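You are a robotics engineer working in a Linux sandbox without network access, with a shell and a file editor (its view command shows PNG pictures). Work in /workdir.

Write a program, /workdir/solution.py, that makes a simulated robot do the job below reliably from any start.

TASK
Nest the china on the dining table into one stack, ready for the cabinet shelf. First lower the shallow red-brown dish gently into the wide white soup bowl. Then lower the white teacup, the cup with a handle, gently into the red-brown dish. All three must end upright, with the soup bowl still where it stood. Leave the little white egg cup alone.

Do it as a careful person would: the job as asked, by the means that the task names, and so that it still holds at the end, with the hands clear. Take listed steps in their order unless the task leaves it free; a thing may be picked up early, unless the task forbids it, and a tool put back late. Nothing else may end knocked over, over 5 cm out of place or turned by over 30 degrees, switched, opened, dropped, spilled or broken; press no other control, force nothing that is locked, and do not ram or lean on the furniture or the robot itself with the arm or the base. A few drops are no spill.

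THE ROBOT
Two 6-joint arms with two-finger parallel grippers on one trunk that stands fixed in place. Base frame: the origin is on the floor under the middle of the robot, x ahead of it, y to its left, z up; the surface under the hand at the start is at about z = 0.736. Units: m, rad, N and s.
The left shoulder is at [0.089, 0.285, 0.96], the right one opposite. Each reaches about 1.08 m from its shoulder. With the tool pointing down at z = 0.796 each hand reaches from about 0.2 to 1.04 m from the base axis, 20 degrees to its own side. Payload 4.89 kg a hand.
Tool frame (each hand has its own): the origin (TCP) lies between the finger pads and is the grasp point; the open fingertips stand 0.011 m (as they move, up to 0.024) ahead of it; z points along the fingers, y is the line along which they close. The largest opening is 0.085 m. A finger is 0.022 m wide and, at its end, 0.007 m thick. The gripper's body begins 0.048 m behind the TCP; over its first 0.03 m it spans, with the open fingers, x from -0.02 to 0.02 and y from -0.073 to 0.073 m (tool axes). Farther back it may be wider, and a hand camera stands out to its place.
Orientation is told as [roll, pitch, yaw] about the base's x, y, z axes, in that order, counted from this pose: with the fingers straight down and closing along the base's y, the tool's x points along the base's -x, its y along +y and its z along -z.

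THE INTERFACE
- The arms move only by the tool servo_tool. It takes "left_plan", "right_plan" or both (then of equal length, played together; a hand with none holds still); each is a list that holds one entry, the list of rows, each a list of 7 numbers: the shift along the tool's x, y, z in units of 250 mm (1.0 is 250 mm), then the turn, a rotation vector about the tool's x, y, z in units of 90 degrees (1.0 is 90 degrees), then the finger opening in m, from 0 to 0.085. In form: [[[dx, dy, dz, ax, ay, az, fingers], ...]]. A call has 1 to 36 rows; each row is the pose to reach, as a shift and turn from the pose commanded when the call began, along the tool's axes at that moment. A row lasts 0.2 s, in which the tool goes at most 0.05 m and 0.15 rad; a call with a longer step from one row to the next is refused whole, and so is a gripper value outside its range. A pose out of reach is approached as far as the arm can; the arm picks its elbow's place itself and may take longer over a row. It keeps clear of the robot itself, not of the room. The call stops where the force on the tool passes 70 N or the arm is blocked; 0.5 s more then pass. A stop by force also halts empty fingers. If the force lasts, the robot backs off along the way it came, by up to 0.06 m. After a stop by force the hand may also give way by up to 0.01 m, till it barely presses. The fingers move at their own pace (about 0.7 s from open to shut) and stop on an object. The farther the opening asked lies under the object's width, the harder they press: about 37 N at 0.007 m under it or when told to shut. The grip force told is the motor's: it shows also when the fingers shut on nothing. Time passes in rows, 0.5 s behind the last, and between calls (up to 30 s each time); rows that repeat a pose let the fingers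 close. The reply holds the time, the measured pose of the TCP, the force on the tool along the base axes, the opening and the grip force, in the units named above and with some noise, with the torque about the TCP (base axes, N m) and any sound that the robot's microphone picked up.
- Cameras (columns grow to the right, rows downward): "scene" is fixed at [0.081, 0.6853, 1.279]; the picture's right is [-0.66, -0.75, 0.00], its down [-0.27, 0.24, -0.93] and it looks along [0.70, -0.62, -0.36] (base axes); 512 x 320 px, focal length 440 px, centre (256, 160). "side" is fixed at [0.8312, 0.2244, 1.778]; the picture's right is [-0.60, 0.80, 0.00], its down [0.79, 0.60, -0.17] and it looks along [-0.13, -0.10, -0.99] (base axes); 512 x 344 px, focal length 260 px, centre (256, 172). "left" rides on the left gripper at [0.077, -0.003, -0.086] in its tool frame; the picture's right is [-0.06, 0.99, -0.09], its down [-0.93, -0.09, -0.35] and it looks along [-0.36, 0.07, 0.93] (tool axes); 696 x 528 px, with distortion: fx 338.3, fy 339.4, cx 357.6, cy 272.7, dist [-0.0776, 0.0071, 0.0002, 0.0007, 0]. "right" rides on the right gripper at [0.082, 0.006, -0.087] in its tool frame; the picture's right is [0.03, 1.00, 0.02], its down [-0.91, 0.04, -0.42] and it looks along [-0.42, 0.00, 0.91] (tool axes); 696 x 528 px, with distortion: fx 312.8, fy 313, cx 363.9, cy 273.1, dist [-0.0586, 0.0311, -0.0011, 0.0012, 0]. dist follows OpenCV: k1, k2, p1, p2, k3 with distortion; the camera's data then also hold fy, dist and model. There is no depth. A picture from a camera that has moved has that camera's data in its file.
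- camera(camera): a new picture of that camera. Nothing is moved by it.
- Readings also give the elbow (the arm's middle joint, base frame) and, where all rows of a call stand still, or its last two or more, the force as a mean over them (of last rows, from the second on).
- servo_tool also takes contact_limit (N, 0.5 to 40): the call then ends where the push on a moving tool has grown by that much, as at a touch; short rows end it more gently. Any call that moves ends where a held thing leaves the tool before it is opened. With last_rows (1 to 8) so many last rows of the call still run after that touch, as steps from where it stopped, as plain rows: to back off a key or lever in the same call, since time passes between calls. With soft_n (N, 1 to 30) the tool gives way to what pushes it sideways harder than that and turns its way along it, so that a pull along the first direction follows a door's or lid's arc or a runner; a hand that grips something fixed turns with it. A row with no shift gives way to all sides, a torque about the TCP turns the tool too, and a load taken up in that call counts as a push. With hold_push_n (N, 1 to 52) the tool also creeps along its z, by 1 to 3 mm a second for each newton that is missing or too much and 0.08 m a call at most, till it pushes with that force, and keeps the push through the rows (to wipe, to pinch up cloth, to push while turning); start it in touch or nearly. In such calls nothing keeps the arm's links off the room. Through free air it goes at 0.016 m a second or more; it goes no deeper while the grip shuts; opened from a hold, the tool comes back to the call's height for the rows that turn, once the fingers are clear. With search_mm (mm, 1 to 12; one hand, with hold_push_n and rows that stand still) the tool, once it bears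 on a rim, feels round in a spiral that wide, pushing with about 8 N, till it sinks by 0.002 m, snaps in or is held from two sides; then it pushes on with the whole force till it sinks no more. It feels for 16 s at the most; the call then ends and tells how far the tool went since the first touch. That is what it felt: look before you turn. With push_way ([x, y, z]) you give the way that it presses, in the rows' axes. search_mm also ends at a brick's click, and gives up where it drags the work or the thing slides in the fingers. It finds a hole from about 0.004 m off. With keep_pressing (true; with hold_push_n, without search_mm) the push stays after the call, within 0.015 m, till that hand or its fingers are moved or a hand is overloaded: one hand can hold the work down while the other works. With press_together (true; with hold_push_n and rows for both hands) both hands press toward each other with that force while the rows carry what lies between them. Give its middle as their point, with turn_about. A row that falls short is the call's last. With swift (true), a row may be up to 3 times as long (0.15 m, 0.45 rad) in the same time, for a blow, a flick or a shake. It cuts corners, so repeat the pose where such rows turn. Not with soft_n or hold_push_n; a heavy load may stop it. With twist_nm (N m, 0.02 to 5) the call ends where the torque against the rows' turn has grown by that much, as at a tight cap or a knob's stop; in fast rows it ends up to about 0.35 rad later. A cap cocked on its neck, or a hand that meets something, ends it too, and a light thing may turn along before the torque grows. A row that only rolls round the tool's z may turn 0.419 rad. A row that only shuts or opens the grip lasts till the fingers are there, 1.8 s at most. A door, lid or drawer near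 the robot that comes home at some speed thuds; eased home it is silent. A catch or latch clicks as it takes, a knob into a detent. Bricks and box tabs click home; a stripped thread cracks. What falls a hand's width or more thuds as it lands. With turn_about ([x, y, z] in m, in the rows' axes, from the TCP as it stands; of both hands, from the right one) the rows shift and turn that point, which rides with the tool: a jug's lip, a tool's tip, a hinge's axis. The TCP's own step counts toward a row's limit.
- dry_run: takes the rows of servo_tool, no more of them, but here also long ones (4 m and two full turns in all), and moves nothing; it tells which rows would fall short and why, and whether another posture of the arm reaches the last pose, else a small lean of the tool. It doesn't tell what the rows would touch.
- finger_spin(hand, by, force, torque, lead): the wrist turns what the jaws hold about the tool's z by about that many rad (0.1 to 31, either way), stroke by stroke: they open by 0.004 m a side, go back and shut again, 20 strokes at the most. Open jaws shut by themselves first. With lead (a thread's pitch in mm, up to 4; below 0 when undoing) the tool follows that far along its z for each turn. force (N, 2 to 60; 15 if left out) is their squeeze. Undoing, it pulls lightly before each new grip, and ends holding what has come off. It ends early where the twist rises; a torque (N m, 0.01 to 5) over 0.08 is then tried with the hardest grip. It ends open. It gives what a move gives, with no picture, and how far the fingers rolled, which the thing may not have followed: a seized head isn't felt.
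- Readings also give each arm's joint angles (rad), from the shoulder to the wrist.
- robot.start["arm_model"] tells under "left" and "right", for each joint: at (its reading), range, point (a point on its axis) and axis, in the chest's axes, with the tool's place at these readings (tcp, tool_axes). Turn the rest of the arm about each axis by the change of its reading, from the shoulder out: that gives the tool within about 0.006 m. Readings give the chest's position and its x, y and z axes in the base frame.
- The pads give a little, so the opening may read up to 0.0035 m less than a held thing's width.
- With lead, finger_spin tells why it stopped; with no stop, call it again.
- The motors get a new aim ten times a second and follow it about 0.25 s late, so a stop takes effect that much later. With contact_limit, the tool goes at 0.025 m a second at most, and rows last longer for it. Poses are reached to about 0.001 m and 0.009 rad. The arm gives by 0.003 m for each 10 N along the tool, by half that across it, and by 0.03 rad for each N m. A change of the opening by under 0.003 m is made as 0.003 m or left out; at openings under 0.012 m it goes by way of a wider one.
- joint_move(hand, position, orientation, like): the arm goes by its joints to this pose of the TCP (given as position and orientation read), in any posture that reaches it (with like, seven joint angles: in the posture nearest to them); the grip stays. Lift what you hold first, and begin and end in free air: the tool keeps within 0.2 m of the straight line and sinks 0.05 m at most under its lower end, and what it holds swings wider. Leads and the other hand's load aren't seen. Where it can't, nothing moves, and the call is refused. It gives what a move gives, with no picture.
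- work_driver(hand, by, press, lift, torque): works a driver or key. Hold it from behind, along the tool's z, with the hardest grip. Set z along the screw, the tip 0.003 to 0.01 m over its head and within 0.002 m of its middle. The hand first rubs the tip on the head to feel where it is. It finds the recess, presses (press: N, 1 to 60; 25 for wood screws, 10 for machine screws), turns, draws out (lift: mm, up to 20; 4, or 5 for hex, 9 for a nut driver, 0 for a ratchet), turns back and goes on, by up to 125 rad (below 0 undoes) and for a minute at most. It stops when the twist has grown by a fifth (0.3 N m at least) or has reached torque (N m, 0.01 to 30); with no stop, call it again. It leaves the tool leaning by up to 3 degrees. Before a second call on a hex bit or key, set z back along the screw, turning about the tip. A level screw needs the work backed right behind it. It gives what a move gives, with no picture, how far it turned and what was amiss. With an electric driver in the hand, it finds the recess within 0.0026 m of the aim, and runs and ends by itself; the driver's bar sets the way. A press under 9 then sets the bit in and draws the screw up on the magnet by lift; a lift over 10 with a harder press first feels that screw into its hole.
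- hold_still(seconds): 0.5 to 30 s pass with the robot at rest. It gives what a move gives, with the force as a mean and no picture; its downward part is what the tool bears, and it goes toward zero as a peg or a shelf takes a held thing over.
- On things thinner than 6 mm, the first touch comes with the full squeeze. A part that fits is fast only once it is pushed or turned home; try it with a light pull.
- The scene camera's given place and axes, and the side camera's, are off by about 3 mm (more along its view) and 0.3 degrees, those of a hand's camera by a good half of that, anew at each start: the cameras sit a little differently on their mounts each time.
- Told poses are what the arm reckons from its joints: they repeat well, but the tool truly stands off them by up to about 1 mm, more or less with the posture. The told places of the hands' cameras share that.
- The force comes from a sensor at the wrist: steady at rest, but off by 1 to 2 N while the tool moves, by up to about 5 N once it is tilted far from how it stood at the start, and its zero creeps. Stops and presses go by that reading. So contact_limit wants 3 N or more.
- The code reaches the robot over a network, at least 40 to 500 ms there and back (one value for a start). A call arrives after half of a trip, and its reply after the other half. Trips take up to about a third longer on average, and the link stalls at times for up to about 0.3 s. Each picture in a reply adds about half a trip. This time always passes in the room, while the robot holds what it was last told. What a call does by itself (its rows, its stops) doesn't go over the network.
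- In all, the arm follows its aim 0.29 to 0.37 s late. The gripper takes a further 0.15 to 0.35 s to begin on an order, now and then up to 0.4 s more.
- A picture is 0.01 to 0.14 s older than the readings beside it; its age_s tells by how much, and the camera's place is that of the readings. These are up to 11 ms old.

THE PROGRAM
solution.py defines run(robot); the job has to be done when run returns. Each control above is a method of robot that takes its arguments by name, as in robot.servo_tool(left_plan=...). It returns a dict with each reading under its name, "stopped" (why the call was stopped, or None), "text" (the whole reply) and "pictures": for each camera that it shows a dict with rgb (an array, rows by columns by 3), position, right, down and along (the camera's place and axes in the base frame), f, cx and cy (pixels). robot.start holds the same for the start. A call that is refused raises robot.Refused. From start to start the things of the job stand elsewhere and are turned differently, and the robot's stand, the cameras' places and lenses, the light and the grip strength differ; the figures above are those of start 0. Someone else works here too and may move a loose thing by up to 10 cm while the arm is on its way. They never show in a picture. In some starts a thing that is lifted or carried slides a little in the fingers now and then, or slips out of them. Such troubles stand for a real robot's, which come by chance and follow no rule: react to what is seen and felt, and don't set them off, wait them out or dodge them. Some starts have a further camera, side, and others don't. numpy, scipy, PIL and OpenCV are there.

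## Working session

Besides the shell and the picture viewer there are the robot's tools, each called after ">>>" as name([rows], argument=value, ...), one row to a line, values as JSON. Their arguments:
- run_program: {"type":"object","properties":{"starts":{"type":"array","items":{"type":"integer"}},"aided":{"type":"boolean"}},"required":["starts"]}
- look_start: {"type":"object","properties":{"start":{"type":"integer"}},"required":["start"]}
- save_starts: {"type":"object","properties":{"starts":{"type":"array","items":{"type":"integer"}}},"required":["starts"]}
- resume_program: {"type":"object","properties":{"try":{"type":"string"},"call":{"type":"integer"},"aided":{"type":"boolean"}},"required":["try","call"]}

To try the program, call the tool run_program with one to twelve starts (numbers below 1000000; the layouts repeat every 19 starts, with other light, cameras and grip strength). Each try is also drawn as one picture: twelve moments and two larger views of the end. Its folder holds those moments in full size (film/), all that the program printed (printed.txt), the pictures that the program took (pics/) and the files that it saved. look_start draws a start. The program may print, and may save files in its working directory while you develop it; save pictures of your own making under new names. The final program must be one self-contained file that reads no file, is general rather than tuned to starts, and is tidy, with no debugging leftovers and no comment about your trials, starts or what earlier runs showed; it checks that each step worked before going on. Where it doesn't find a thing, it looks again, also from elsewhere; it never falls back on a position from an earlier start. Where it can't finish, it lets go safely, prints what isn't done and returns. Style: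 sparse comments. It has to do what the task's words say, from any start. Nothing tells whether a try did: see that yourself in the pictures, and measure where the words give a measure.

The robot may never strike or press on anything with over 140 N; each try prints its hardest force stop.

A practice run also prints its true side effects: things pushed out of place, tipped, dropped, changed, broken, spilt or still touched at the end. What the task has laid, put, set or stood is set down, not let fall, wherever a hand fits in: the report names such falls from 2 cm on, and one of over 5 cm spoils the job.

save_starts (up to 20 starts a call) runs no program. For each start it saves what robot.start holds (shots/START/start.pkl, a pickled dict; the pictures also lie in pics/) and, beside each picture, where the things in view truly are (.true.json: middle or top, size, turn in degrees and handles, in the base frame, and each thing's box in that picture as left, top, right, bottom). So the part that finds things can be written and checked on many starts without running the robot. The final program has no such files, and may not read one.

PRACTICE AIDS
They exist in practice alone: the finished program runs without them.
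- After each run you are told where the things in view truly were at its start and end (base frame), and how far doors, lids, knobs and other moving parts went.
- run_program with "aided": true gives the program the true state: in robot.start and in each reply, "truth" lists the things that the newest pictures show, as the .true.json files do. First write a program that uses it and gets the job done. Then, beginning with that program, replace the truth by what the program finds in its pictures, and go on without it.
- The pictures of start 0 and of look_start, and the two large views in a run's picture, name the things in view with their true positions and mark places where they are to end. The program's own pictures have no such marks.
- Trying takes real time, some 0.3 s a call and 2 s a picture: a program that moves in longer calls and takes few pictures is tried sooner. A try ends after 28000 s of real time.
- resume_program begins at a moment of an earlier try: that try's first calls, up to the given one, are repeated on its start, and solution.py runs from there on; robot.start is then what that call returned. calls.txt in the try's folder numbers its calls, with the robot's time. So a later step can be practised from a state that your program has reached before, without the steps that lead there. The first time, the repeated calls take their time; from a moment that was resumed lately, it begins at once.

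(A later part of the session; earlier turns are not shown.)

View /workdir/dev/v.png

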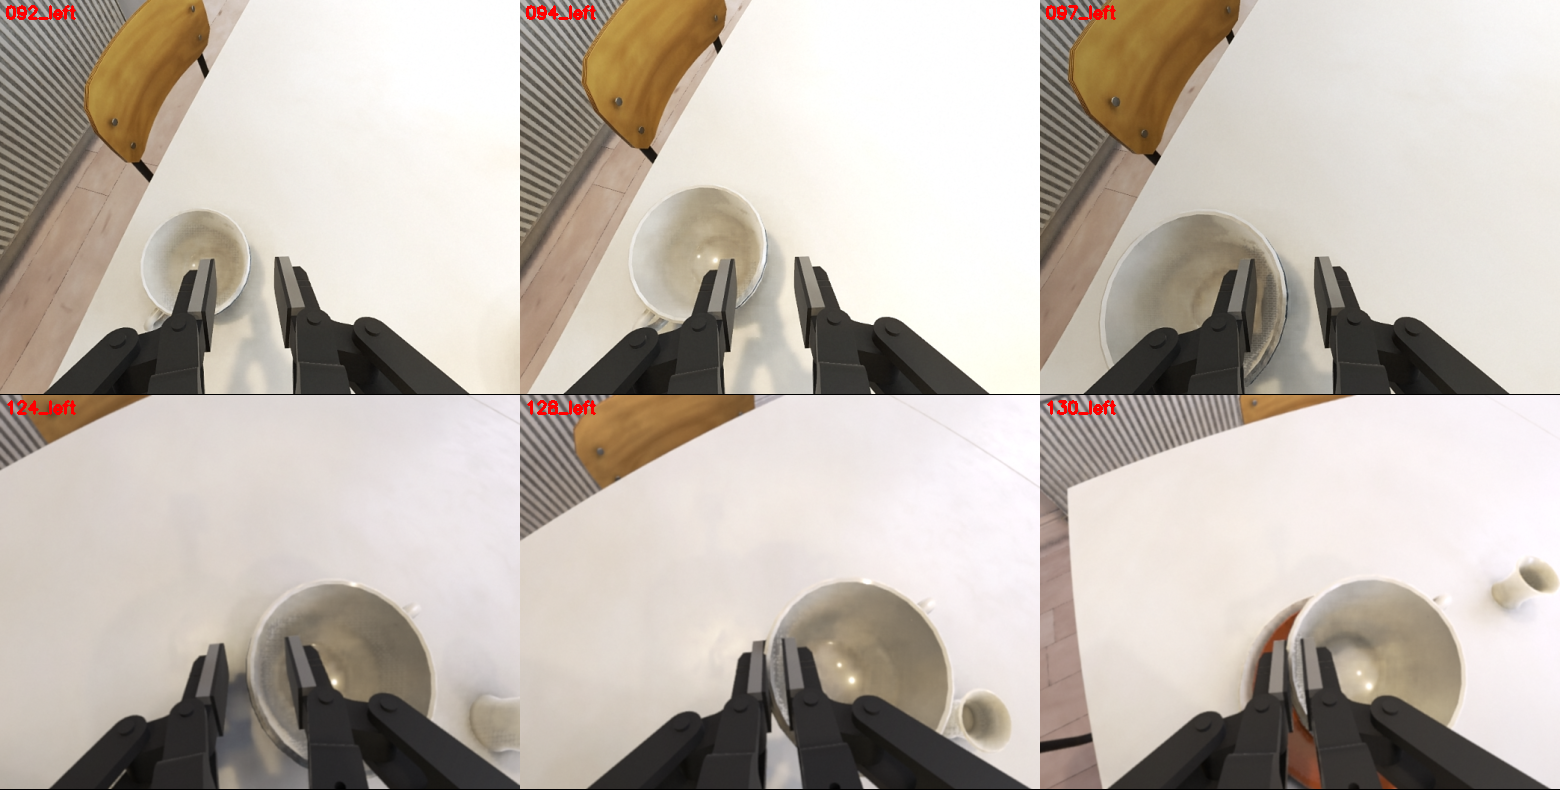

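```bash
cd /workdir && cat build.sh && wc -l src/*.py dev/debug.py && cat src/a_base.py src/b_vision.py
```

```text
#!/bin/bash
cd /workdir
if [ "$1" = dev ]; then cat src/*.py dev/debug.py > solution.py; else cat src/*.py > solution.py; fi
python3 -c "import ast;ast.parse(open('solution.py').read())" && wc -l solution.py
  121 src/a_base.py
  212 src/b_vision.py
  214 src/c_arm.py
  403 src/d_job.py
   75 dev/debug.py
 1025 total
"""Nest the china: the red-brown dish into the soup bowl, then the teacup into the dish.

Each piece is found by fitting its rim, a circle in space, to the edges in several
pictures. Pieces are pinched by the wall, measured again in the hand, and lowered
until they touch.
"""
from collections import namedtuple
from dataclasses import dataclass, replace

import cv2
import numpy as np
from scipy.spatial.transform import Rotation

UP = np.array([0.0, 0.0, 1.0])
TOOL_DOWN = np.diag([-1.0, 1.0, -1.0])
SIDES = ("left", "right")
TABLE_ABOUT = 0.74
WORKSPACE = ((0.20, 1.30), (-0.60, 0.85))
WIDE_OPEN = 0.085
TIP_AHEAD = 0.024

# Nominal sizes; rims are measured anew. The flare is the wall's lean at the rim.
Kind = namedtuple("Kind", "name radius height foot wall flare pinch gap")
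DISH = Kind("dish", 0.072, 0.033, 0.049, 0.005, np.radians(36), 0.018, 0.022)
BOWL = Kind("soup bowl", 0.082, 0.051, 0.040, 0.005, np.radians(39), None, None)
CUP = Kind("teacup", 0.044, 0.061, 0.024, 0.004, np.radians(5), 0.024, 0.030)
EGG_CUP = Kind("egg cup", 0.021, 0.045, 0.016, 0.003, 0.0, None, None)
DISH_FLOOR = 0.005
HANDLE_REACH = 0.024


class Trouble(Exception):
    """A step did not work; the scene has to be looked at again."""


def unit(v):
    return v / np.linalg.norm(v, axis=-1, keepdims=True)


def turn(vector):
    return Rotation.from_rotvec(vector).as_matrix()


def turn_vector(matrix):
    return Rotation.from_matrix(matrix).as_rotvec()


def turn_onto(a, b):
    axis = np.cross(a, b)
    size = np.linalg.norm(axis)
    return turn(axis / max(size, 1e-9) * np.arctan2(size, a @ b))


def heading(angle):
    return np.stack([np.cos(angle), np.sin(angle), np.zeros_like(angle)], -1)


def bearing(v):
    return np.arctan2(v[1], v[0])


def apart(a, b):
    return np.linalg.norm((a - b)[..., :2], axis=-1)


def box(xs, ys, zs):
    return np.array([[x, y, z] for x in xs for y in ys for z in zs])


@dataclass
class Piece:
    """A piece of china, placed by the centre and the axis of its rim."""
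    kind: Kind
    centre: np.ndarray
    axis: np.ndarray
    radius: float
    handle: np.ndarray = None
    support: float = 0.0

    @property
    def height(self):
        return self.kind.height * self.radius / self.kind.radius

    @property
    def tilt(self):
        return np.arccos(np.clip(self.axis[2], -1, 1))

    @property
    def frame(self):
        return turn_onto(UP, self.axis)

    def ring(self, radius, depth=0.0, count=24):
        spokes = heading(np.arange(count) * 2 * np.pi / count) @ self.frame.T
        return self.centre - depth * self.axis + radius * spokes

    def outline(self):
        waist = 0.85 * self.radius if self.kind is CUP else (self.radius + self.kind.foot) / 2
        return np.vstack([self.ring(self.radius), self.ring(waist, 0.6 * self.height),
                          self.ring(self.kind.foot, self.height)])

    def moved(self, rotation, shift):
        handle = None if self.handle is None else rotation @ self.handle
        return replace(self, centre=rotation @ self.centre + shift,
                       axis=rotation @ self.axis, handle=handle)


def gripper_parts(opening):
    """Convex parts of the gripper, as corner points in the tool frame."""
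    tip = TIP_AHEAD - 0.013 * (opening / WIDE_OPEN) ** 2
    parts = [box((-0.022, 0.022), (-0.04, 0.04), (-0.048, -0.08))]
    for way in (-1, 1):
        def span(*offsets):
            return [way * (opening / 2 + offset) for offset in offsets]
        parts.append(np.vstack([box((-0.011, 0.011), span(0, 0.007), (tip, tip - 0.038)),
                                box((-0.008, 0.008), span(0.013), (tip - 0.007, tip - 0.038))]))
        parts.append(np.vstack([box((-0.02, 0.02), span(0, 0.014), (tip - 0.037,)),
                                box((-0.015, 0.015), span(0.03), (tip - 0.044,)),
                                box((-0.02, 0.02), (way * 0.008, way * 0.07), (-0.065,))]))
    return parts


def blur(image, sigma):
    return cv2.GaussianBlur(image, (0, 0), sigma)


def gradient(image, sigma):
    smooth = blur(image, sigma)
    return np.dstack([cv2.Sobel(smooth, cv2.CV_32F, 1, 0), cv2.Sobel(smooth, cv2.CV_32F, 0, 1)]) / 8


def sample(image, pixels):
    flat = pixels.reshape(-1, pixels.shape[-2], 2).astype(np.float32)
    values = cv2.remap(image, flat, None, cv2.INTER_LINEAR)
    return values.reshape(pixels.shape[:-1] + image.shape[2:])


class View:
    """One picture, with its camera model and maps of its edges."""

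    def __init__(self, picture):
        self.position = np.array(picture["position"], float)
        self.axes = np.column_stack([picture["right"], picture["down"], picture["along"]])
        self.focal = np.array([picture["f"], picture.get("fy", picture["f"])])
        self.middle = np.array([picture["cx"], picture["cy"]])
        self.lens = picture.get("dist", np.zeros(5))
        self.rgb = np.asarray(picture["rgb"], np.float32)[..., :3]
        self.grey = self.rgb.mean(2)
        level = np.log(self.rgb + 20)
        self.redness = level[..., 0] - level[..., 1]
        self.redness -= np.median(self.redness[self.grey >= np.percentile(self.grey, 70)])
        self.clear = np.zeros(self.grey.shape, np.float32)
        self.clear[3:-3, 3:-3] = 1
        self.maps = {}

    def project(self, points):
        local = (points - self.position) @ self.axes
        flat = local[..., :2] / np.maximum(local[..., 2:], 1e-3)
        x, y = flat[..., 0], flat[..., 1]
        k1, k2, p1, p2, k3 = self.lens
        r2 = np.minimum(x * x + y * y, 2.6)
        gain = 1 + r2 * (k1 + r2 * (k2 + r2 * k3))
        bent = np.stack([x * gain + 2 * p1 * x * y + p2 * (r2 + 2 * x * x),
                         y * gain + 2 * p2 * x * y + p1 * (r2 + 2 * y * y)], -1)
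        bent = np.where((x * x + y * y < 25)[..., None], bent, 5 * unit(flat + 1e-9))
        return bent * self.focal + self.middle

    def pixel_size(self, point):
        return np.linalg.norm(point - self.position) / self.focal[0]

    def hide(self, points, margin=5):
        hull = cv2.convexHull(self.project(points).astype(np.int32))
        cv2.fillConvexPoly(self.clear, hull, 0)
        cv2.polylines(self.clear, [hull], True, 0, 2 * margin)
        self.maps = {}

    def edges(self, cue, sigma=0):
        """Edge directions weighted 0..1; the cue "any" has no sign and doubles their angle."""
        key = cue, sigma
        if key in self.maps:
            return self.maps[key]
        if sigma:
            field = blur(self.edges(cue), sigma) * np.hypot(1, sigma / 1.2)
        elif cue == "red":
            field = self.weighted(-gradient(self.redness, 1.0), 0.03)
        elif cue == "bright":
            level = np.log(self.grey + 20)
            field = self.weighted(gradient(level, 1.0) - gradient(level, 3.0), 0.001)
        else:
            x, y = np.moveaxis(self.edges("bright"), 2, 0)
            field = np.dstack([x * x - y * y, 2 * x * y]) / (np.hypot(x, y)[..., None] + 1e-6)
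        self.maps[key] = field.astype(np.float32)
        return self.maps[key]

    def weighted(self, slope, least):
        size = np.linalg.norm(slope, axis=2)
        noise = np.percentile(size[self.grey >= np.percentile(self.grey, 50)], 50)
        peak = cv2.dilate(size, np.ones((5, 5), np.uint8))
        return slope * (self.clear / np.hypot(peak, max(3.5 * noise, least)))[..., None]

    def match(self, cue, pixels, normals, sigma=0):
        x, y = normals[..., 0], normals[..., 1]
        field = sample(self.edges(cue, sigma), pixels)
        if cue == "any":
            x, y = x * x - y * y, 2 * x * y
        return field[..., 0] * x + field[..., 1] * y


def rim_edges(kind):
    """The rim's visible edges: (cue, offset from the outer radius, weight)."""
    if kind is DISH:
        return [("red", 0.0, 1.0)]
    if kind is BOWL:
        return [("any", 0.0, 1.0)]
    return [("any", 0.0, 0.5), ("bright", -kind.wall, 0.5)]


def rim_match(view, kind, centres, frames, radii, sigma=0, count=72):
    """For a batch of rims: how well each point meets an edge, and where it is in the picture."""
    spokes = heading(np.arange(count) * 2 * np.pi / count) @ frames.transpose(0, 2, 1)
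    facing = np.sign(np.sum((view.position - centres) * frames[..., 2], 1))
    facing = facing * np.sign(np.linalg.det(view.axes))
    total = 0
    for cue, offset, weight in rim_edges(kind):
        pixels = view.project(centres[:, None] + (radii[:, None, None] + offset) * spokes)
        along = unit(np.roll(pixels, -1, 1) - np.roll(pixels, 1, 1) + 1e-9)
        outward = along[..., ::-1] * [-1, 1] * facing[:, None, None]
        total = total + weight * view.match(cue, pixels, outward, sigma)
    return total, pixels


def rim_support(views, piece):
    """Mean edge match over the visible rim, and how many whole rims' worth is visible."""
    matched = visible = 0.0
    for view in views:
        match, pixels = rim_match(view, piece.kind, piece.centre[None], piece.frame[None],
                                  np.array([piece.radius]), sigma=0.8)
        clear = sample(view.clear, pixels)
        matched += (match * clear).mean()
        visible += clear.mean()
    return matched / max(visible, 0.25), visible


def fit_rim(views, guess, slide, rise=0.0, tilt=0.0, size=0.0, pivot=None):
    """The best rim near a guess; the other arguments tell how uncertain the guess is."""
    spread = np.array([slide, slide, rise, tilt, tilt, size])
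    random = np.random.default_rng(0)
    frame = guess.frame
    pivot = guess.centre if pivot is None else pivot

    def rims(steps):
        change = steps * spread
        tilts = turn(change[:, 3:5] @ frame[:, :2].T)
        return (pivot + tilts @ (guess.centre - pivot) + change[:, :3], tilts @ frame,
                guess.radius + change[:, 5])

    best, scatter = np.zeros(6), np.eye(6)
    for stage in range(12):
        steps = best + random.standard_normal((400 if stage < 4 else 150, 6)) @ scatter.T
        steps[0] = best
        width = max(slide, rise, tilt * guess.radius) * 0.4 * 0.65 ** stage
        score = -0.004 * np.sum(steps ** 2, 1)
        for view in views:
            sigma = min(4, 2 ** int(np.log2(max(width / view.pixel_size(guess.centre), 0.3)) + 2) // 4)
            score += rim_match(view, guess.kind, *rims(steps), sigma)[0].mean(1)
        elite = steps[np.argsort(-score)[:len(steps) // 10]]
        best = elite[:max(1, len(elite) // 4)].mean(0) if stage > 5 else elite[0]
        offsets = elite - best
        scatter = np.linalg.cholesky(offsets.T @ offsets / len(elite) + 1e-6 * np.eye(6))
    centres, frames, radii = rims(best[None])
    piece = replace(guess, centre=centres[0], axis=frames[0][:, 2], radius=radii[0])
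    piece.support = rim_support(views, piece)[0]
    return piece


def search(views, kind, heights, region=WORKSPACE, count=4):
    """Likely places of a level rim of this kind, best first."""
    cell = 0.002
    xs, ys = (np.arange(low, high, cell) for low, high in region)
    reach = int(kind.radius * 1.1 / cell) + 4
    ky, kx = np.mgrid[-reach:reach + 1, -reach:reach + 1] * cell
    cue = "red" if kind is DISH else "any"
    order = 1 if kind is DISH else 2
    radius = kind.radius - (kind.wall / 2 if kind in (CUP, EGG_CUP) else 0)
    ring = np.exp(-0.5 * ((np.hypot(kx, ky) - radius) / 0.002) ** 2)
    ring = (ring / ring.sum()).astype(np.float32)
    kernel = ring * np.exp(1j * order * np.arctan2(ky, kx))
    scores = []
    for z in heights:
        grid = np.stack([*np.meshgrid(xs, ys), np.full((len(ys), len(xs)), z)], -1)
        field, seen = 0, 0
        for view in views:
            pixels = view.project(grid)
            edge = sample(view.edges(cue, 1), pixels) @ [1, 1j]
            normal = np.exp(1j * np.angle(edge) / order)
            by_y, by_x = np.gradient(pixels @ [1, 1j])
            on_plane = (normal.conj() * by_x).real + 1j * (normal.conj() * by_y).real
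            field = field + np.abs(edge) * np.exp(1j * order * np.angle(on_plane))
            seen = seen + sample(view.clear, pixels)
        total = sum(cv2.filter2D(part(field).astype(np.float32), -1, part(kernel).astype(np.float32))
                    for part in (np.real, np.imag))
        scores.append(total / np.sqrt(cv2.filter2D(seen, -1, ring) + 1))
    level, score = np.argmax(scores, 0), np.max(scores, 0)
    found = []
    for _ in range(count):
        row, column = np.unravel_index(score.argmax(), score.shape)
        centre = np.array([xs[column], ys[row], heights[level[row, column]]])
        found.append(Piece(kind, centre, UP, kind.radius, support=score[row, column]))
        cv2.circle(score, (int(column), int(row)), int(0.02 / cell), -1, -1)
    return found


def find_handle(views, cup):
    """The direction in which a handle-shaped loop meets most edges outside the cup's body."""
    angles = np.radians(np.arange(0, 360, 4.0))
    spokes = heading(angles) @ cup.frame.T
    arc = np.linspace(-1.75, 1.75, 25)
    out = cup.radius + 0.003 + (HANDLE_REACH - 0.007) * np.maximum(np.cos(arc), 0) ** 0.6
    depth = 0.026 + 0.016 * np.sin(arc)
    loops = cup.centre + out[:, None] * spokes[:, None] - depth[:, None] * cup.axis
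    score = np.zeros(len(angles))
    for view in views:
        body = np.ones(view.grey.shape, np.float32)
        hull = cv2.convexHull(view.project(cup.outline()).astype(np.int32))
        cv2.fillConvexPoly(body, hull, 0)
        cv2.polylines(body, [hull], True, 0, 7)
        pixels = view.project(loops)
        across = unit(np.gradient(pixels, axis=1) + 1e-9)[..., ::-1] * [-1, 1]
        for way in (-1, 1):
            border = pixels + way * across * 0.0035 / view.pixel_size(cup.centre)
            score += (view.match("any", border, across, 1.5) * sample(body, border)).mean(1)
    return spokes[np.argmax(score + 0.5 * (np.roll(score, 1) + np.roll(score, -1)))]
```

```bash
cd /workdir && cat src/c_arm.py
```

```text
def between(start, end, step, angle_step=0.1):
    """Evenly spaced poses from one pose (position, rotation) to another."""
    twist = turn_vector(end[1] @ start[1].T)
    count = int(max(1, np.ceil(np.linalg.norm(end[0] - start[0]) / step),
                    np.ceil(np.linalg.norm(twist) / angle_step)))
    return [(start[0] + share * (end[0] - start[0]), turn(share * twist) @ start[1])
            for share in np.arange(1, count + 1) / count]


def shifted(pose, shift):
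    return pose[0] + shift, pose[1]


def backed(pose, distance):
    return shifted(pose, -distance * pose[1][:, 2])


def clearance(points, radii, piece):
    """The least distance between a set of balls and a piece."""
    local = (points - piece.centre) @ piece.frame
    profile = np.column_stack([np.hypot(local[:, 0], local[:, 1]), local[:, 2]])
    if piece.kind in (DISH, BOWL):
        rim = np.array([piece.radius - piece.kind.wall / 2, 0.0])
        wall = np.array([piece.kind.foot, -piece.height]) - rim
        share = np.clip((profile - rim) @ wall / (wall @ wall), 0, 1)
        distance = np.linalg.norm(profile - rim - share[:, None] * wall, axis=1) - piece.kind.wall / 2
    else:
        radius = piece.radius + (HANDLE_REACH if piece.kind is CUP else 0.003)
        beyond = np.column_stack([profile[:, 0] - radius,
                                  np.maximum(profile[:, 1], -piece.height - profile[:, 1])])
        distance = np.linalg.norm(np.maximum(beyond, 0), axis=1)
    return np.min(distance - radii)


class Arm:
    """Kinematics, motion and camera of one arm."""

    def __init__(self, robot, side):
        self.robot, self.side, self.reading = robot, side, robot.start
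        self.grip = WIDE_OPEN
        model = robot.start["arm_model"][side]
        chest, origin = np.array(robot.start["chest axes"]), np.array(robot.start["chest position"])
        self.live = np.linalg.norm(model["axis"], axis=1) > 0.5
        self.home = np.array(model["at"])[self.live]
        self.limits = np.array(model["range"])[self.live]
        self.axes = unit(np.array(model["axis"])[self.live] @ chest)
        self.points = np.array(model["point"])[self.live] @ chest + origin
        self.home_pose = (np.array(model["tcp"]) @ chest + origin,
                          Rotation.from_matrix((np.array(model["tool_axes"]) @ chest).T).as_matrix())
        self.base = self.points[0]
        camera = View(robot.start["pictures"][side])
        position, rotation = self.pose
        self.camera_place = (camera.position - position) @ rotation
        self.camera_axes = rotation.T @ camera.axes

    @property
    def pose(self):
        angles = self.reading[self.side + "_orientation"]
        return (np.array(self.reading[self.side + "_position"]),
                Rotation.from_euler("xyz", angles).as_matrix() @ TOOL_DOWN)

    @property
    def joints(self):
        return np.array(self.reading[self.side + "_joint angles"])[self.live]

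    @property
    def opening(self):
        return self.reading[self.side + "_opening"]

    def forward(self, joints):
        rotation, shift, axes, points = np.eye(3), np.zeros(3), [], []
        turns = turn(self.axes * (joints - self.home)[:, None])
        for axis, point, step in zip(self.axes, self.points, turns):
            axes.append(rotation @ axis)
            points.append(rotation @ point + shift)
            shift = shift + rotation @ (point - step @ point)
            rotation = rotation @ step
        pose = rotation @ self.home_pose[0] + shift, rotation @ self.home_pose[1]
        return pose, np.array(axes), np.array(points)

    def solve(self, pose):
        """Joint angles for a pose, well clear of limits and singular postures, or None."""
        position, rotation = pose
        if np.linalg.norm(position - self.base) > 1.12:
            return None
        joints = self.home.copy()
        joints[0] += self.axes[0, 2] * (bearing(position - self.base)
                                        - bearing(self.home_pose[0] - self.base))
        for _ in range(25):
            (at, turned), axes, points = self.forward(joints)
            error = np.r_[position - at, 0.25 * (rotation[:, 2] - turned[:, 2])]
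            if np.linalg.norm(error) < 5e-4:
                break
            slope = np.hstack([np.cross(axes, at - points), 0.25 * np.cross(axes, turned[:, 2])])[:5]
            step = np.linalg.solve(slope @ slope.T + 1e-4 * np.eye(5), slope @ error)
            joints[:5] += step * min(1, 0.5 / np.abs(step).max())
            joints[2] = max(joints[2], 0.1)
        else:
            return None
        joints[5] = (joints[5] + turn_vector(rotation @ turned.T) @ axes[5] + np.pi) % (2 * np.pi) - np.pi
        inside = np.all((joints > self.limits[:, 0] + 0.1) & (joints < self.limits[:, 1] - 0.1))
        return joints if inside and abs(joints[4] - np.pi / 2) < 1.2 and joints[3] > 0.2 else None

    def solve_path(self, poses):
        """Joint angles along a path that the arm can follow without a jump, or None."""
        path = []
        for pose in poses:
            joints = self.solve(pose)
            if joints is None or (path and np.abs(joints - path[-1]).max() > 1.5):
                return None
            path.append(joints)
        return path

    @staticmethod
    def strain(joints):
        return (6 * max(0, 0.7 - joints[2]) ** 2 + 2 * max(0, abs(joints[4] - np.pi / 2) - 0.6) ** 2
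                + 2 * max(0, 0.9 - joints[3]) ** 2 + 2 * max(0, abs(joints[5]) - 2.6) ** 2)

    def body(self, joints, opening):
        """Balls (centres, radii) that cover the hand, its camera and the forearm."""
        (position, rotation), _, points = self.forward(joints)
        dots = np.vstack([((2 * part[:, None] + part) / 3).reshape(-1, 3)
                          for part in gripper_parts(opening)])
        balls = np.array([[0, 0, -0.1], [0, 0, -0.15], [0, 0, -0.2], [0, 0, -0.24],
                          self.camera_place - 0.012 * self.camera_axes[:, 2]])
        links = [points[4], *(points[3] + share * (points[2] - points[3]) for share in (0, 0.2, 0.4))]
        centres = np.vstack([np.vstack([dots, balls]) @ rotation.T + position, links])
        return centres, np.r_[np.zeros(len(dots)), 0.045, 0.045, 0.05, 0.06, 0.035, [0.06] * 4]

    def lowest(self, joints, opening):
        centres, radii = self.body(joints, opening)
        return np.min(centres[:, 2] - radii)

    def follow(self, poses, **options):
        """Run through poses, a row each. Returns the reason of a stop, if there was one."""
        for first in range(0, len(poses), 24):
            position, rotation = self.pose
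            part = poses[first:first + 24]
            rows = [[*((p - position) @ rotation / 0.25).tolist(),
                     *(turn_vector(rotation.T @ r) / (np.pi / 2)).tolist(), float(self.grip)]
                    for p, r in part]
            try:
                self.reading = self.robot.servo_tool(**{self.side + "_plan": [rows]}, **options)
            except self.robot.Refused as refusal:
                raise Trouble(f"the {self.side} arm's move was refused: {refusal}")
            if self.reading["stopped"]:
                return self.reading["stopped"]
            position, rotation = self.pose
            if (np.linalg.norm(position - part[-1][0]) > 0.009
                    or np.linalg.norm(turn_vector(rotation.T @ part[-1][1])) > 0.05):
                raise Trouble(f"the {self.side} arm fell short of its aim")
        return None

    def run_through(self, poses):
        stop = self.follow(poses + poses[-1:])
        if stop:
            raise Trouble(f"the {self.side} arm was stopped: {stop}")

    def go(self, *poses, step=0.025):
        path = [self.pose]
        for pose in poses:
            path += between(path[-1], pose, step)
        self.run_through(path[1:])

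    def feel(self, pose, step, force):
        """Go slowly in a straight line. True if something was touched on the way."""
        return bool(self.follow(between(self.pose, pose, step), contact_limit=force))

        self.grip = opening
        self.follow([self.pose] * 5)

    def travel(self, pose, floor):
        """Swing to a pose by the joints, arching so that the hand stays above the floor level."""
        goal, start = self.solve(pose), self.joints
        if goal is None:
            raise Trouble(f"the {self.side} arm cannot reach its aim")
        floor = min(floor, self.lowest(start, self.grip), self.lowest(goal, self.grip)) - 0.005
        shares = np.linspace(0, 1, 121)[:, None]
        for arch in np.arange(0, 0.7, 0.1):
            path = start + shares * (goal - start) - arch * np.sin(np.pi * shares) * [0, 1, 0, 0, 0, 0]
            if min(self.lowest(joints, self.grip) for joints in path[::6]) >= floor:
                break
        poses, last = [], self.pose
        for nearer, ahead in zip(path[1:], [*path[2:], goal]):
            position, rotation = self.forward(ahead)[0]
            if (np.linalg.norm(position - last[0]) > 0.038
                    or np.linalg.norm(turn_vector(rotation.T @ last[1])) > 0.12):
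                poses += between(last, self.forward(nearer)[0], 0.042, 0.13)
                last = poses[-1]
        self.run_through(poses + between(last, pose, 0.042, 0.13))

    def viewpoint(self, target, azimuth, slant, distance, floor):
        """The handiest pose that shows the target in the picture's part above the fingers."""
        ray = np.sin(slant) * heading(azimuth) - np.cos(slant) * UP
        in_tool = self.camera_axes @ unit(np.array([0.0, -0.3, 1.0]))
        upright = turn_onto(TOOL_DOWN @ in_tool, ray) @ TOOL_DOWN
        options = []
        for roll in np.radians(np.arange(0, 360, 20)):
            rotation = turn(roll * ray) @ upright
            pose = target - distance * ray - rotation @ self.camera_place, rotation
            joints = self.solve(pose)
            if joints is not None and self.lowest(joints, self.grip) > floor:
                options.append((self.strain(joints) + 0.2 * np.linalg.norm(joints - self.joints), pose))
        return min(options, key=lambda option: option[0])[1] if options else None

    def look(self):
        view = View(self.robot.camera(camera=self.side)["pictures"][self.side])
        position, rotation = self.pose
        for part in gripper_parts(self.opening):
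            view.hide(part @ rotation.T + position)
        return view
```

```bash
cd /workdir && cat src/d_job.py
```

```text
Grasp = namedtuple("Grasp", "arm azimuth lean flip")
LEAST_SUPPORT = {DISH: 0.5, BOWL: 0.3, CUP: 0.3}
DISH_SEAT = 0.021
STANDOFF = 0.045


def grasp_pose(piece, grasp):
    """The tool pose that pinches the wall; a lean swings the tool within the wall's plane."""
    kind, lean = piece.kind, grasp.lean
    out = piece.frame @ heading(grasp.azimuth)
    tangent = np.cross(piece.axis, out)
    across = grasp.flip * (np.cos(kind.flare) * out - np.sin(kind.flare) * piece.axis)
    down = -np.sin(kind.flare) * out - np.cos(kind.flare) * piece.axis
    ahead = np.cos(lean) * down + np.sin(lean) * tangent
    centring = np.sin(lean) * (kind.pinch - 0.011 * abs(np.tan(lean))) / 2
    position = (piece.centre + (piece.radius - kind.wall / 2) * out - centring * tangent
                + (kind.pinch - TIP_AHEAD) * ahead)
    return position, np.column_stack([np.cross(across, ahead), across, ahead])


def in_hand(piece, pose):
    return piece.moved(pose[1].T, -pose[1].T @ pose[0])


def in_room(held, pose):
    return held.moved(pose[1], pose[0])


def holding_pose(held, rotation, centre):
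    return centre - rotation @ held.centre, rotation


def levelled(held, rotation, yaw=0.0):
    return turn(yaw * UP) @ turn_onto(rotation @ held.axis, UP) @ rotation


class Job:
    def __init__(self, robot):
        self.robot = robot
        self.arms = [Arm(robot, side) for side in SIDES]
        self.fixed_cameras = [name for name in robot.start["pictures"] if name not in SIDES]
        self.active = None
        self.table = TABLE_ABOUT
        self.table_known = False
        self.pieces = {}
        self.held = None
        self.failed_grasps = []
        self.surveys = 0
        self.dish_done = False

    @property
    def safe_level(self):
        return self.table + 0.11

    def others(self, *kinds):
        return [piece for kind, piece in self.pieces.items() if kind not in kinds]

    def rise(self, arm):
        missing = self.safe_level - arm.lowest(arm.joints, arm.opening)
        if missing > 0.005:
            arm.go(shifted(arm.pose, missing * UP), step=0.015)

    def park(self, arm):
        self.rise(arm)
        outward = np.sign(arm.base[1])
        place = np.array([arm.base[0] + 0.38, arm.base[1] + 0.1 * outward, self.table + 0.33])
        arm.travel((place, TOOL_DOWN), self.safe_level)

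    def use(self, arm):
        """One arm works at a time; the other waits at its own side."""
        if arm is not self.active:
            for other in self.arms:
                if other is not arm and self.active in (None, other):
                    self.park(other)
            self.active = arm
        self.rise(arm)

    def fixed_views(self):
        return [View(self.robot.camera(camera=name)["pictures"][name]) for name in self.fixed_cameras]

    def view_from(self, arm, target, choices):
        """Look at the target from the first of (azimuth, slant, distance) that the arm reaches."""
        for azimuth, slant, distance in choices:
            pose = arm.viewpoint(target, bearing(target - arm.base) + azimuth, slant, distance,
                                 self.safe_level)
            if pose is not None:
                self.use(arm)
                arm.travel(pose, self.safe_level)
                return [arm.look()]
        return []

    def survey(self):
        """Find all pieces roughly. Each new survey looks from somewhere else."""
        swing = (0.0, 0.4, -0.4)[self.surveys % 3]
        self.surveys += 1
        views = []
        for arm in sorted(self.arms[::-1], key=lambda arm: arm is not self.active):
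            arm.grip = WIDE_OPEN
            for x, y, slant in ((0.5, 0.1, 0.3), (0.92, 0.22, 0.55)):
                target = np.array([x, y * np.sign(arm.base[1]), self.table])
                views += self.view_from(arm, target, [(swing, slant, 0.5), (0.0, slant, 0.5)])
        views += self.fixed_views()
        self.pieces = {}
        self.candidates = {}
        rises = np.arange(0, 0.03, 0.007) if self.table_known else np.arange(-0.018, 0.02, 0.006)
        found = search(views, DISH, self.table + DISH.height + rises)
        dish = max((fit_rim(views, piece, 0.004, 0.005, 0.1 * self.table_known, 0.002) for piece in found[:2]),
                   key=lambda piece: piece.support)
        self.pieces[DISH] = dish
        if not self.table_known:
            self.table = dish.centre[2] - dish.height
        for view in views:
            view.hide(dish.outline(), margin=2)
        for kind in (BOWL, CUP, EGG_CUP):
            found = search(views, kind, self.table + kind.height + np.array([-0.004, 0, 0.004]), count=12)
            found = [piece for piece in found if all(
                apart(piece.centre, other.centre) > 0.8 * (piece.radius + other.radius)
                for other in self.others(kind) if (kind, other.kind) != (BOWL, DISH))]
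            if found:
                self.pieces[kind] = fit_rim(views, found[0], 0.003, 0.003, 0, 0.001)

    def nearest_arm(self, point):
        return min(self.arms, key=lambda arm: apart(point, arm.base) - 0.05 * (arm is self.active))

    def close_views(self, point):
        arm = self.nearest_arm(point)
        views = []
        for choices in ([(0.9, 0.6, 0.27), (0.6, 0.7, 0.3), (0.4, 0.8, 0.36)],
                        [(-0.9, 0.6, 0.27), (-0.6, 0.7, 0.3), (-0.4, 0.8, 0.36)],
                        [(0.0, slant, distance) for slant in (0.0, 0.2, 0.4, 0.6) for distance in (0.24, 0.3)]):
            views += self.view_from(arm, point, choices)
        if len(views) < 2:
            raise Trouble("a piece stands out of reach")
        return views

    def measure(self, kind, views, guess, tilt=0.0):
        piece = fit_rim(views, guess, 0.005, 0.004, tilt, 0.002)
        if piece.support < LEAST_SUPPORT[kind]:
            raise Trouble(f"the {kind.name} is not where it was expected")
        self.pieces[kind] = piece
        return piece

    def inspect(self, kind):
        """Measure a piece from close by."""
        if kind not in self.pieces:
            raise Trouble(f"the {kind.name} was not found")
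        guess = self.pieces[kind]
        views = self.close_views(guess.centre)
        piece = self.measure(kind, views, guess, 0.1 if guess.tilt > 0 else 0.0)
        if kind is CUP:
            piece.handle = find_handle(views, piece)
        if kind is DISH and not self.table_known:
            self.table, self.table_known = piece.centre[2] - piece.height, True
        return piece

    def track(self, view, kind):
        """Update a piece's place from one new picture."""
        piece = fit_rim([view], self.pieces[kind], 0.004)
        if piece.support < LEAST_SUPPORT[kind]:
            raise Trouble(f"the {kind.name} has moved")
        self.pieces[kind] = piece
        return piece

    def seat(self, piece):
        """Where the piece's rim centre belongs in the stack."""
        if piece.kind is DISH:
            bowl = self.pieces[BOWL]
            return bowl.centre + (DISH_SEAT + piece.height - bowl.height) * UP
        dish = self.pieces[DISH]
        return dish.centre - (dish.height - DISH_FLOOR) * dish.axis + piece.height * UP

    def carry_level(self, piece):
        return max(other.outline()[:, 2].max() for other in self.others(piece.kind)) + 0.015 + piece.height

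    def room(self, arm, joints, opening, pieces):
        centres, radii = arm.body(joints, opening)
        return min([clearance(centres, radii, piece) for piece in pieces] + [1.0])

    def plan_carry(self, arm, held, start):
        """The cheapest turn about the vertical with which the held piece reaches its seat."""
        seat, options = self.seat(held), []
        hover = np.r_[seat[:2], max(self.carry_level(held), seat[2] + 0.03)]
        bystanders = self.others(held.kind, BOWL) if held.kind is DISH else self.others(CUP)
        for yaw in np.radians(np.arange(-120, 121, 15)):
            rotation = levelled(held, start[1], yaw)
            joints = arm.solve(holding_pose(held, rotation, seat))
            if joints is not None:
                room = self.room(arm, joints, 0.02, bystanders)
                if room > 0.003:
                    options.append((arm.strain(joints) + 0.15 * abs(yaw) + 30 * max(0, 0.025 - room), rotation))
        for cost, rotation in sorted(options, key=lambda option: option[0]):
            path = [holding_pose(held, turned, centre) for centre, turned in
                    between((in_room(held, start).centre, start[1]), (hover, rotation), 0.02, 0.08)]
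            if arm.solve_path([start] + path[::3] + [path[-1], holding_pose(held, rotation, seat)]):
                return cost, path
        return np.inf, None

    def grasp_cost(self, piece, grasp):
        arm, pose = grasp.arm, grasp_pose(piece, grasp)
        out = piece.frame @ heading(grasp.azimuth)
        if piece.handle is not None and out @ piece.handle > 0.5:
            return np.inf
        joints = arm.solve(pose)
        if joints is None or arm.lowest(joints, piece.kind.gap) < self.table + 0.004:
            return np.inf
        room = self.room(arm, joints, piece.kind.gap, self.others(piece.kind))
        if room < 0.003:
            return np.inf
        sight = unit(pose[0] + pose[1] @ arm.camera_place - piece.centre) @ piece.axis
        return (arm.strain(joints) + grasp.lean ** 2 + 40 * max(0, 0.03 - room) + 3 * max(0, 0.45 - sight)
                + 0.05 * np.linalg.norm(joints - arm.joints) + 0.1 * (arm is not self.active)
                + (0 if piece.handle is None else max(0, out @ piece.handle))
                + sum(0.5 for kind, failed in self.failed_grasps if kind is piece.kind
                      and failed.arm is arm and np.cos(failed.azimuth - grasp.azimuth) > 0.9))

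    def approach_poses(self, piece, grasp):
        pose = grasp_pose(piece, grasp)
        near = backed(pose, STANDOFF)
        return shifted(near, max(0.03, self.safe_level + 0.03 - near[0][2]) * UP), near, pose

    def lifted(self, piece, pose):
        return shifted(pose, max(0.02, self.carry_level(piece) - piece.centre[2]) * UP)

    def plan_grasp(self, piece):
        leans = (0, 20) if piece.kind is DISH else (0, 15, 25, 35, 45, 55)
        grasps = [Grasp(arm, azimuth, np.radians(lean), flip) for arm in self.arms
                  if apart(piece.centre, arm.base) < 1.16
                  for azimuth in np.radians(np.arange(0, 360, 15))
                  for lean in {*leans, *(-lean for lean in leans)} for flip in (1, -1)]
        best, least = None, np.inf
        for cost, grasp in sorted(((self.grasp_cost(piece, grasp), grasp) for grasp in grasps),
                                  key=lambda option: option[0])[:60]:
            if cost >= least:
                break
            arm, poses = grasp.arm, self.approach_poses(piece, grasp)
            lifted = self.lifted(piece, poses[-1])
            path = arm.solve_path([*poses, lifted])
            if path and all(self.room(arm, joints, piece.kind.gap, self.others(piece.kind)) > 0.003
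                            for joints in path):
                cost += self.plan_carry(arm, in_hand(piece, poses[-1]), lifted)[0]
                if cost < least:
                    best, least = grasp, cost
        if best is None:
            raise Trouble(f"there is no clear way to take the {piece.kind.name}")
        return best

    def pick(self, kind):
        piece = self.pieces[kind]
        grasp = self.plan_grasp(piece)
        arm = grasp.arm
        self.use(arm)
        arm.grip = kind.gap
        arm.travel(self.approach_poses(piece, grasp)[0], self.safe_level)
        piece = self.track(arm.look(), kind)
        self.failed_grasps.append((kind, grasp))
        arm.go(self.approach_poses(piece, grasp)[1], step=0.015)
        piece = self.track(arm.look(), kind)
        _, near, pose = self.approach_poses(piece, grasp)
        arm.go(near)
        try:
            if arm.feel(pose, 0.004, 4):
                raise Trouble(f"the fingers met something on the way to the {kind.name}")
            piece = self.track(arm.look(), kind)
            if np.linalg.norm(grasp_pose(piece, grasp)[0] - arm.pose[0]) > 0.006:
                raise Trouble(f"the {kind.name}'s wall is not between the fingers")
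            arm.set_grip(0.0)
            if not 0.002 < arm.opening < 0.016:
                raise Trouble(f"the fingers did not close on the {kind.name}'s wall")
        except Trouble:
            arm.set_grip(kind.gap)
            arm.go(near, step=0.01)
            raise
        self.failed_grasps.pop()
        self.held = in_hand(piece, grasp_pose(piece, grasp))
        arm.go(self.lifted(piece, arm.pose), step=0.01)
        self.check_hold(arm.look())

    def check_hold(self, view):
        """Measure how the piece now sits in the fingers."""
        arm, kind = self.active, self.held.kind
        if arm.opening < 0.002:
            raise Trouble(f"the {kind.name} slipped out of the fingers")
        piece = fit_rim([view], in_room(self.held, arm.pose), 0.003, 0.003, 0.08, pivot=arm.pose[0])
        if piece.support > LEAST_SUPPORT[kind]:
            self.held = in_hand(piece, arm.pose)
        view.hide(in_room(self.held, arm.pose).outline())

    def place(self):
        arm, kind = self.active, self.held.kind
        under = BOWL if kind is DISH else DISH
        path = self.plan_carry(arm, self.held, arm.pose)[1]
        if path is None:
            raise Trouble(f"the {under.name} is out of reach")
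        arm.run_through(path)
        for height in (0.025, 0.012):
            view = arm.look()
            self.check_hold(view)
            self.track(view, under)
            rotation = levelled(self.held, arm.pose[1])
            seat = self.seat(self.held)
            if kind is DISH:
                # Off centre and higher, which leaves room for the outer finger.
                away = rotation @ self.held.centre
                seat = seat + 0.007 * heading(bearing(away)) + 0.009 * UP
            aim = holding_pose(self.held, rotation, seat)
            arm.go((np.r_[aim[0][:2], arm.pose[0][2]], rotation), shifted(aim, height * UP), step=0.006)
        if not arm.feel(shifted(aim, -0.01 * UP), 0.0008, 3):
            raise Trouble(f"the {kind.name} did not come to rest in the {under.name}")
        if arm.opening < 0.002:
            raise Trouble(f"the {kind.name} slipped out of the fingers")
        self.pieces[kind] = in_room(self.held, arm.pose)
        self.let_go()

    def let_go(self):
        arm, held = self.active, self.held
        if held.kind is DISH:
            inward = np.sign(held.centre[1]) * arm.pose[1][:, 1]
            arm.go(shifted(arm.pose, 0.0015 * inward))
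            arm.set_grip(max(0.0125, arm.opening + 0.004))
        else:
            arm.set_grip(0.024)
        self.held = None
        arm.go(backed(arm.pose, held.kind.pinch + 0.012), step=0.002 if held.kind is DISH else 0.005)
        self.rise(arm)

    def press_level(self, dish):
        """Press the high side of the rim down with the shut fingertips."""
        high = unit(UP - dish.axis[2] * dish.axis)
        spot = dish.centre + (dish.radius - 0.003) * high
        options = []
        for arm in self.arms:
            side = np.cross(heading(bearing(spot - arm.base)), UP)
            for lean in (0.0, 0.25, 0.5):
                for yaw in np.radians(np.arange(0, 360, 30)):
                    rotation = turn(lean * side) @ turn(yaw * UP) @ TOOL_DOWN
                    pose = spot - TIP_AHEAD * rotation[:, 2], rotation
                    path = arm.solve_path([pose, shifted(pose, 0.06 * UP)])
                    if path and self.room(arm, path[0], 0.0, self.others(DISH, BOWL)) > 0.015:
                        options.append((arm.strain(path[0]) + 2 * lean
                                        + 0.1 * np.linalg.norm(path[0] - arm.joints), arm, pose))
        if not options:
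            return
        _, arm, pose = min(options, key=lambda option: option[0])
        self.use(arm)
        arm.grip = 0.0
        arm.travel(shifted(pose, 0.06 * UP), self.safe_level)
        self.track(arm.look(), DISH)
        pose = shifted(pose, self.pieces[DISH].centre - dish.centre)
        arm.go(shifted(pose, 0.008 * UP), step=0.01)
        arm.feel(shifted(pose, (dish.centre[2] - spot[2]) * UP), 0.001, 6)
        self.rise(arm)

    def inspect_stack(self):
        """Measure the dish and the bowl, and tell whether the one lies in the other."""
        views = self.close_views(self.pieces[DISH].centre)
        dish = self.measure(DISH, views, self.pieces[DISH], 0.15)
        for view in views:
            view.hide(dish.outline(), margin=3)
        bowl = self.measure(BOWL, views, self.pieces[BOWL])
        return apart(dish.centre, bowl.centre) < 0.025 and abs(dish.centre[2] - self.seat(dish)[2]) < 0.012

    def seat_dish(self):
        for presses in range(4):
            if not self.inspect_stack():
                raise Trouble("the dish does not lie in the soup bowl")
            dish = self.pieces[DISH]
            if dish.tilt < np.radians(3) or presses == 3:
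                break
            self.press_level(dish)
            self.pieces[DISH] = replace(dish, axis=UP)

    def work(self):
        self.survey()
        if BOWL not in self.pieces or apart(self.pieces[DISH].centre, self.pieces[BOWL].centre) > 0.03:
            self.inspect(BOWL)
            self.inspect(DISH)
            self.pick(DISH)
            self.place()
        self.seat_dish()
        self.dish_done = True
        self.inspect(CUP)
        self.pick(CUP)
        self.place()
        views = self.close_views(self.pieces[CUP].centre)
        self.measure(CUP, views, self.pieces[CUP], 0.1)

    def recover(self):
        if self.held is not None:
            self.held = None
            self.active.set_grip(0.03)
        self.rise(self.active)


def run(robot):
    job = Job(robot)
    for _ in range(4):
        try:
            job.work()
            break
        except Trouble as trouble:
            print("Trouble:", trouble)
            job.recover()
    job.park(job.active)
```

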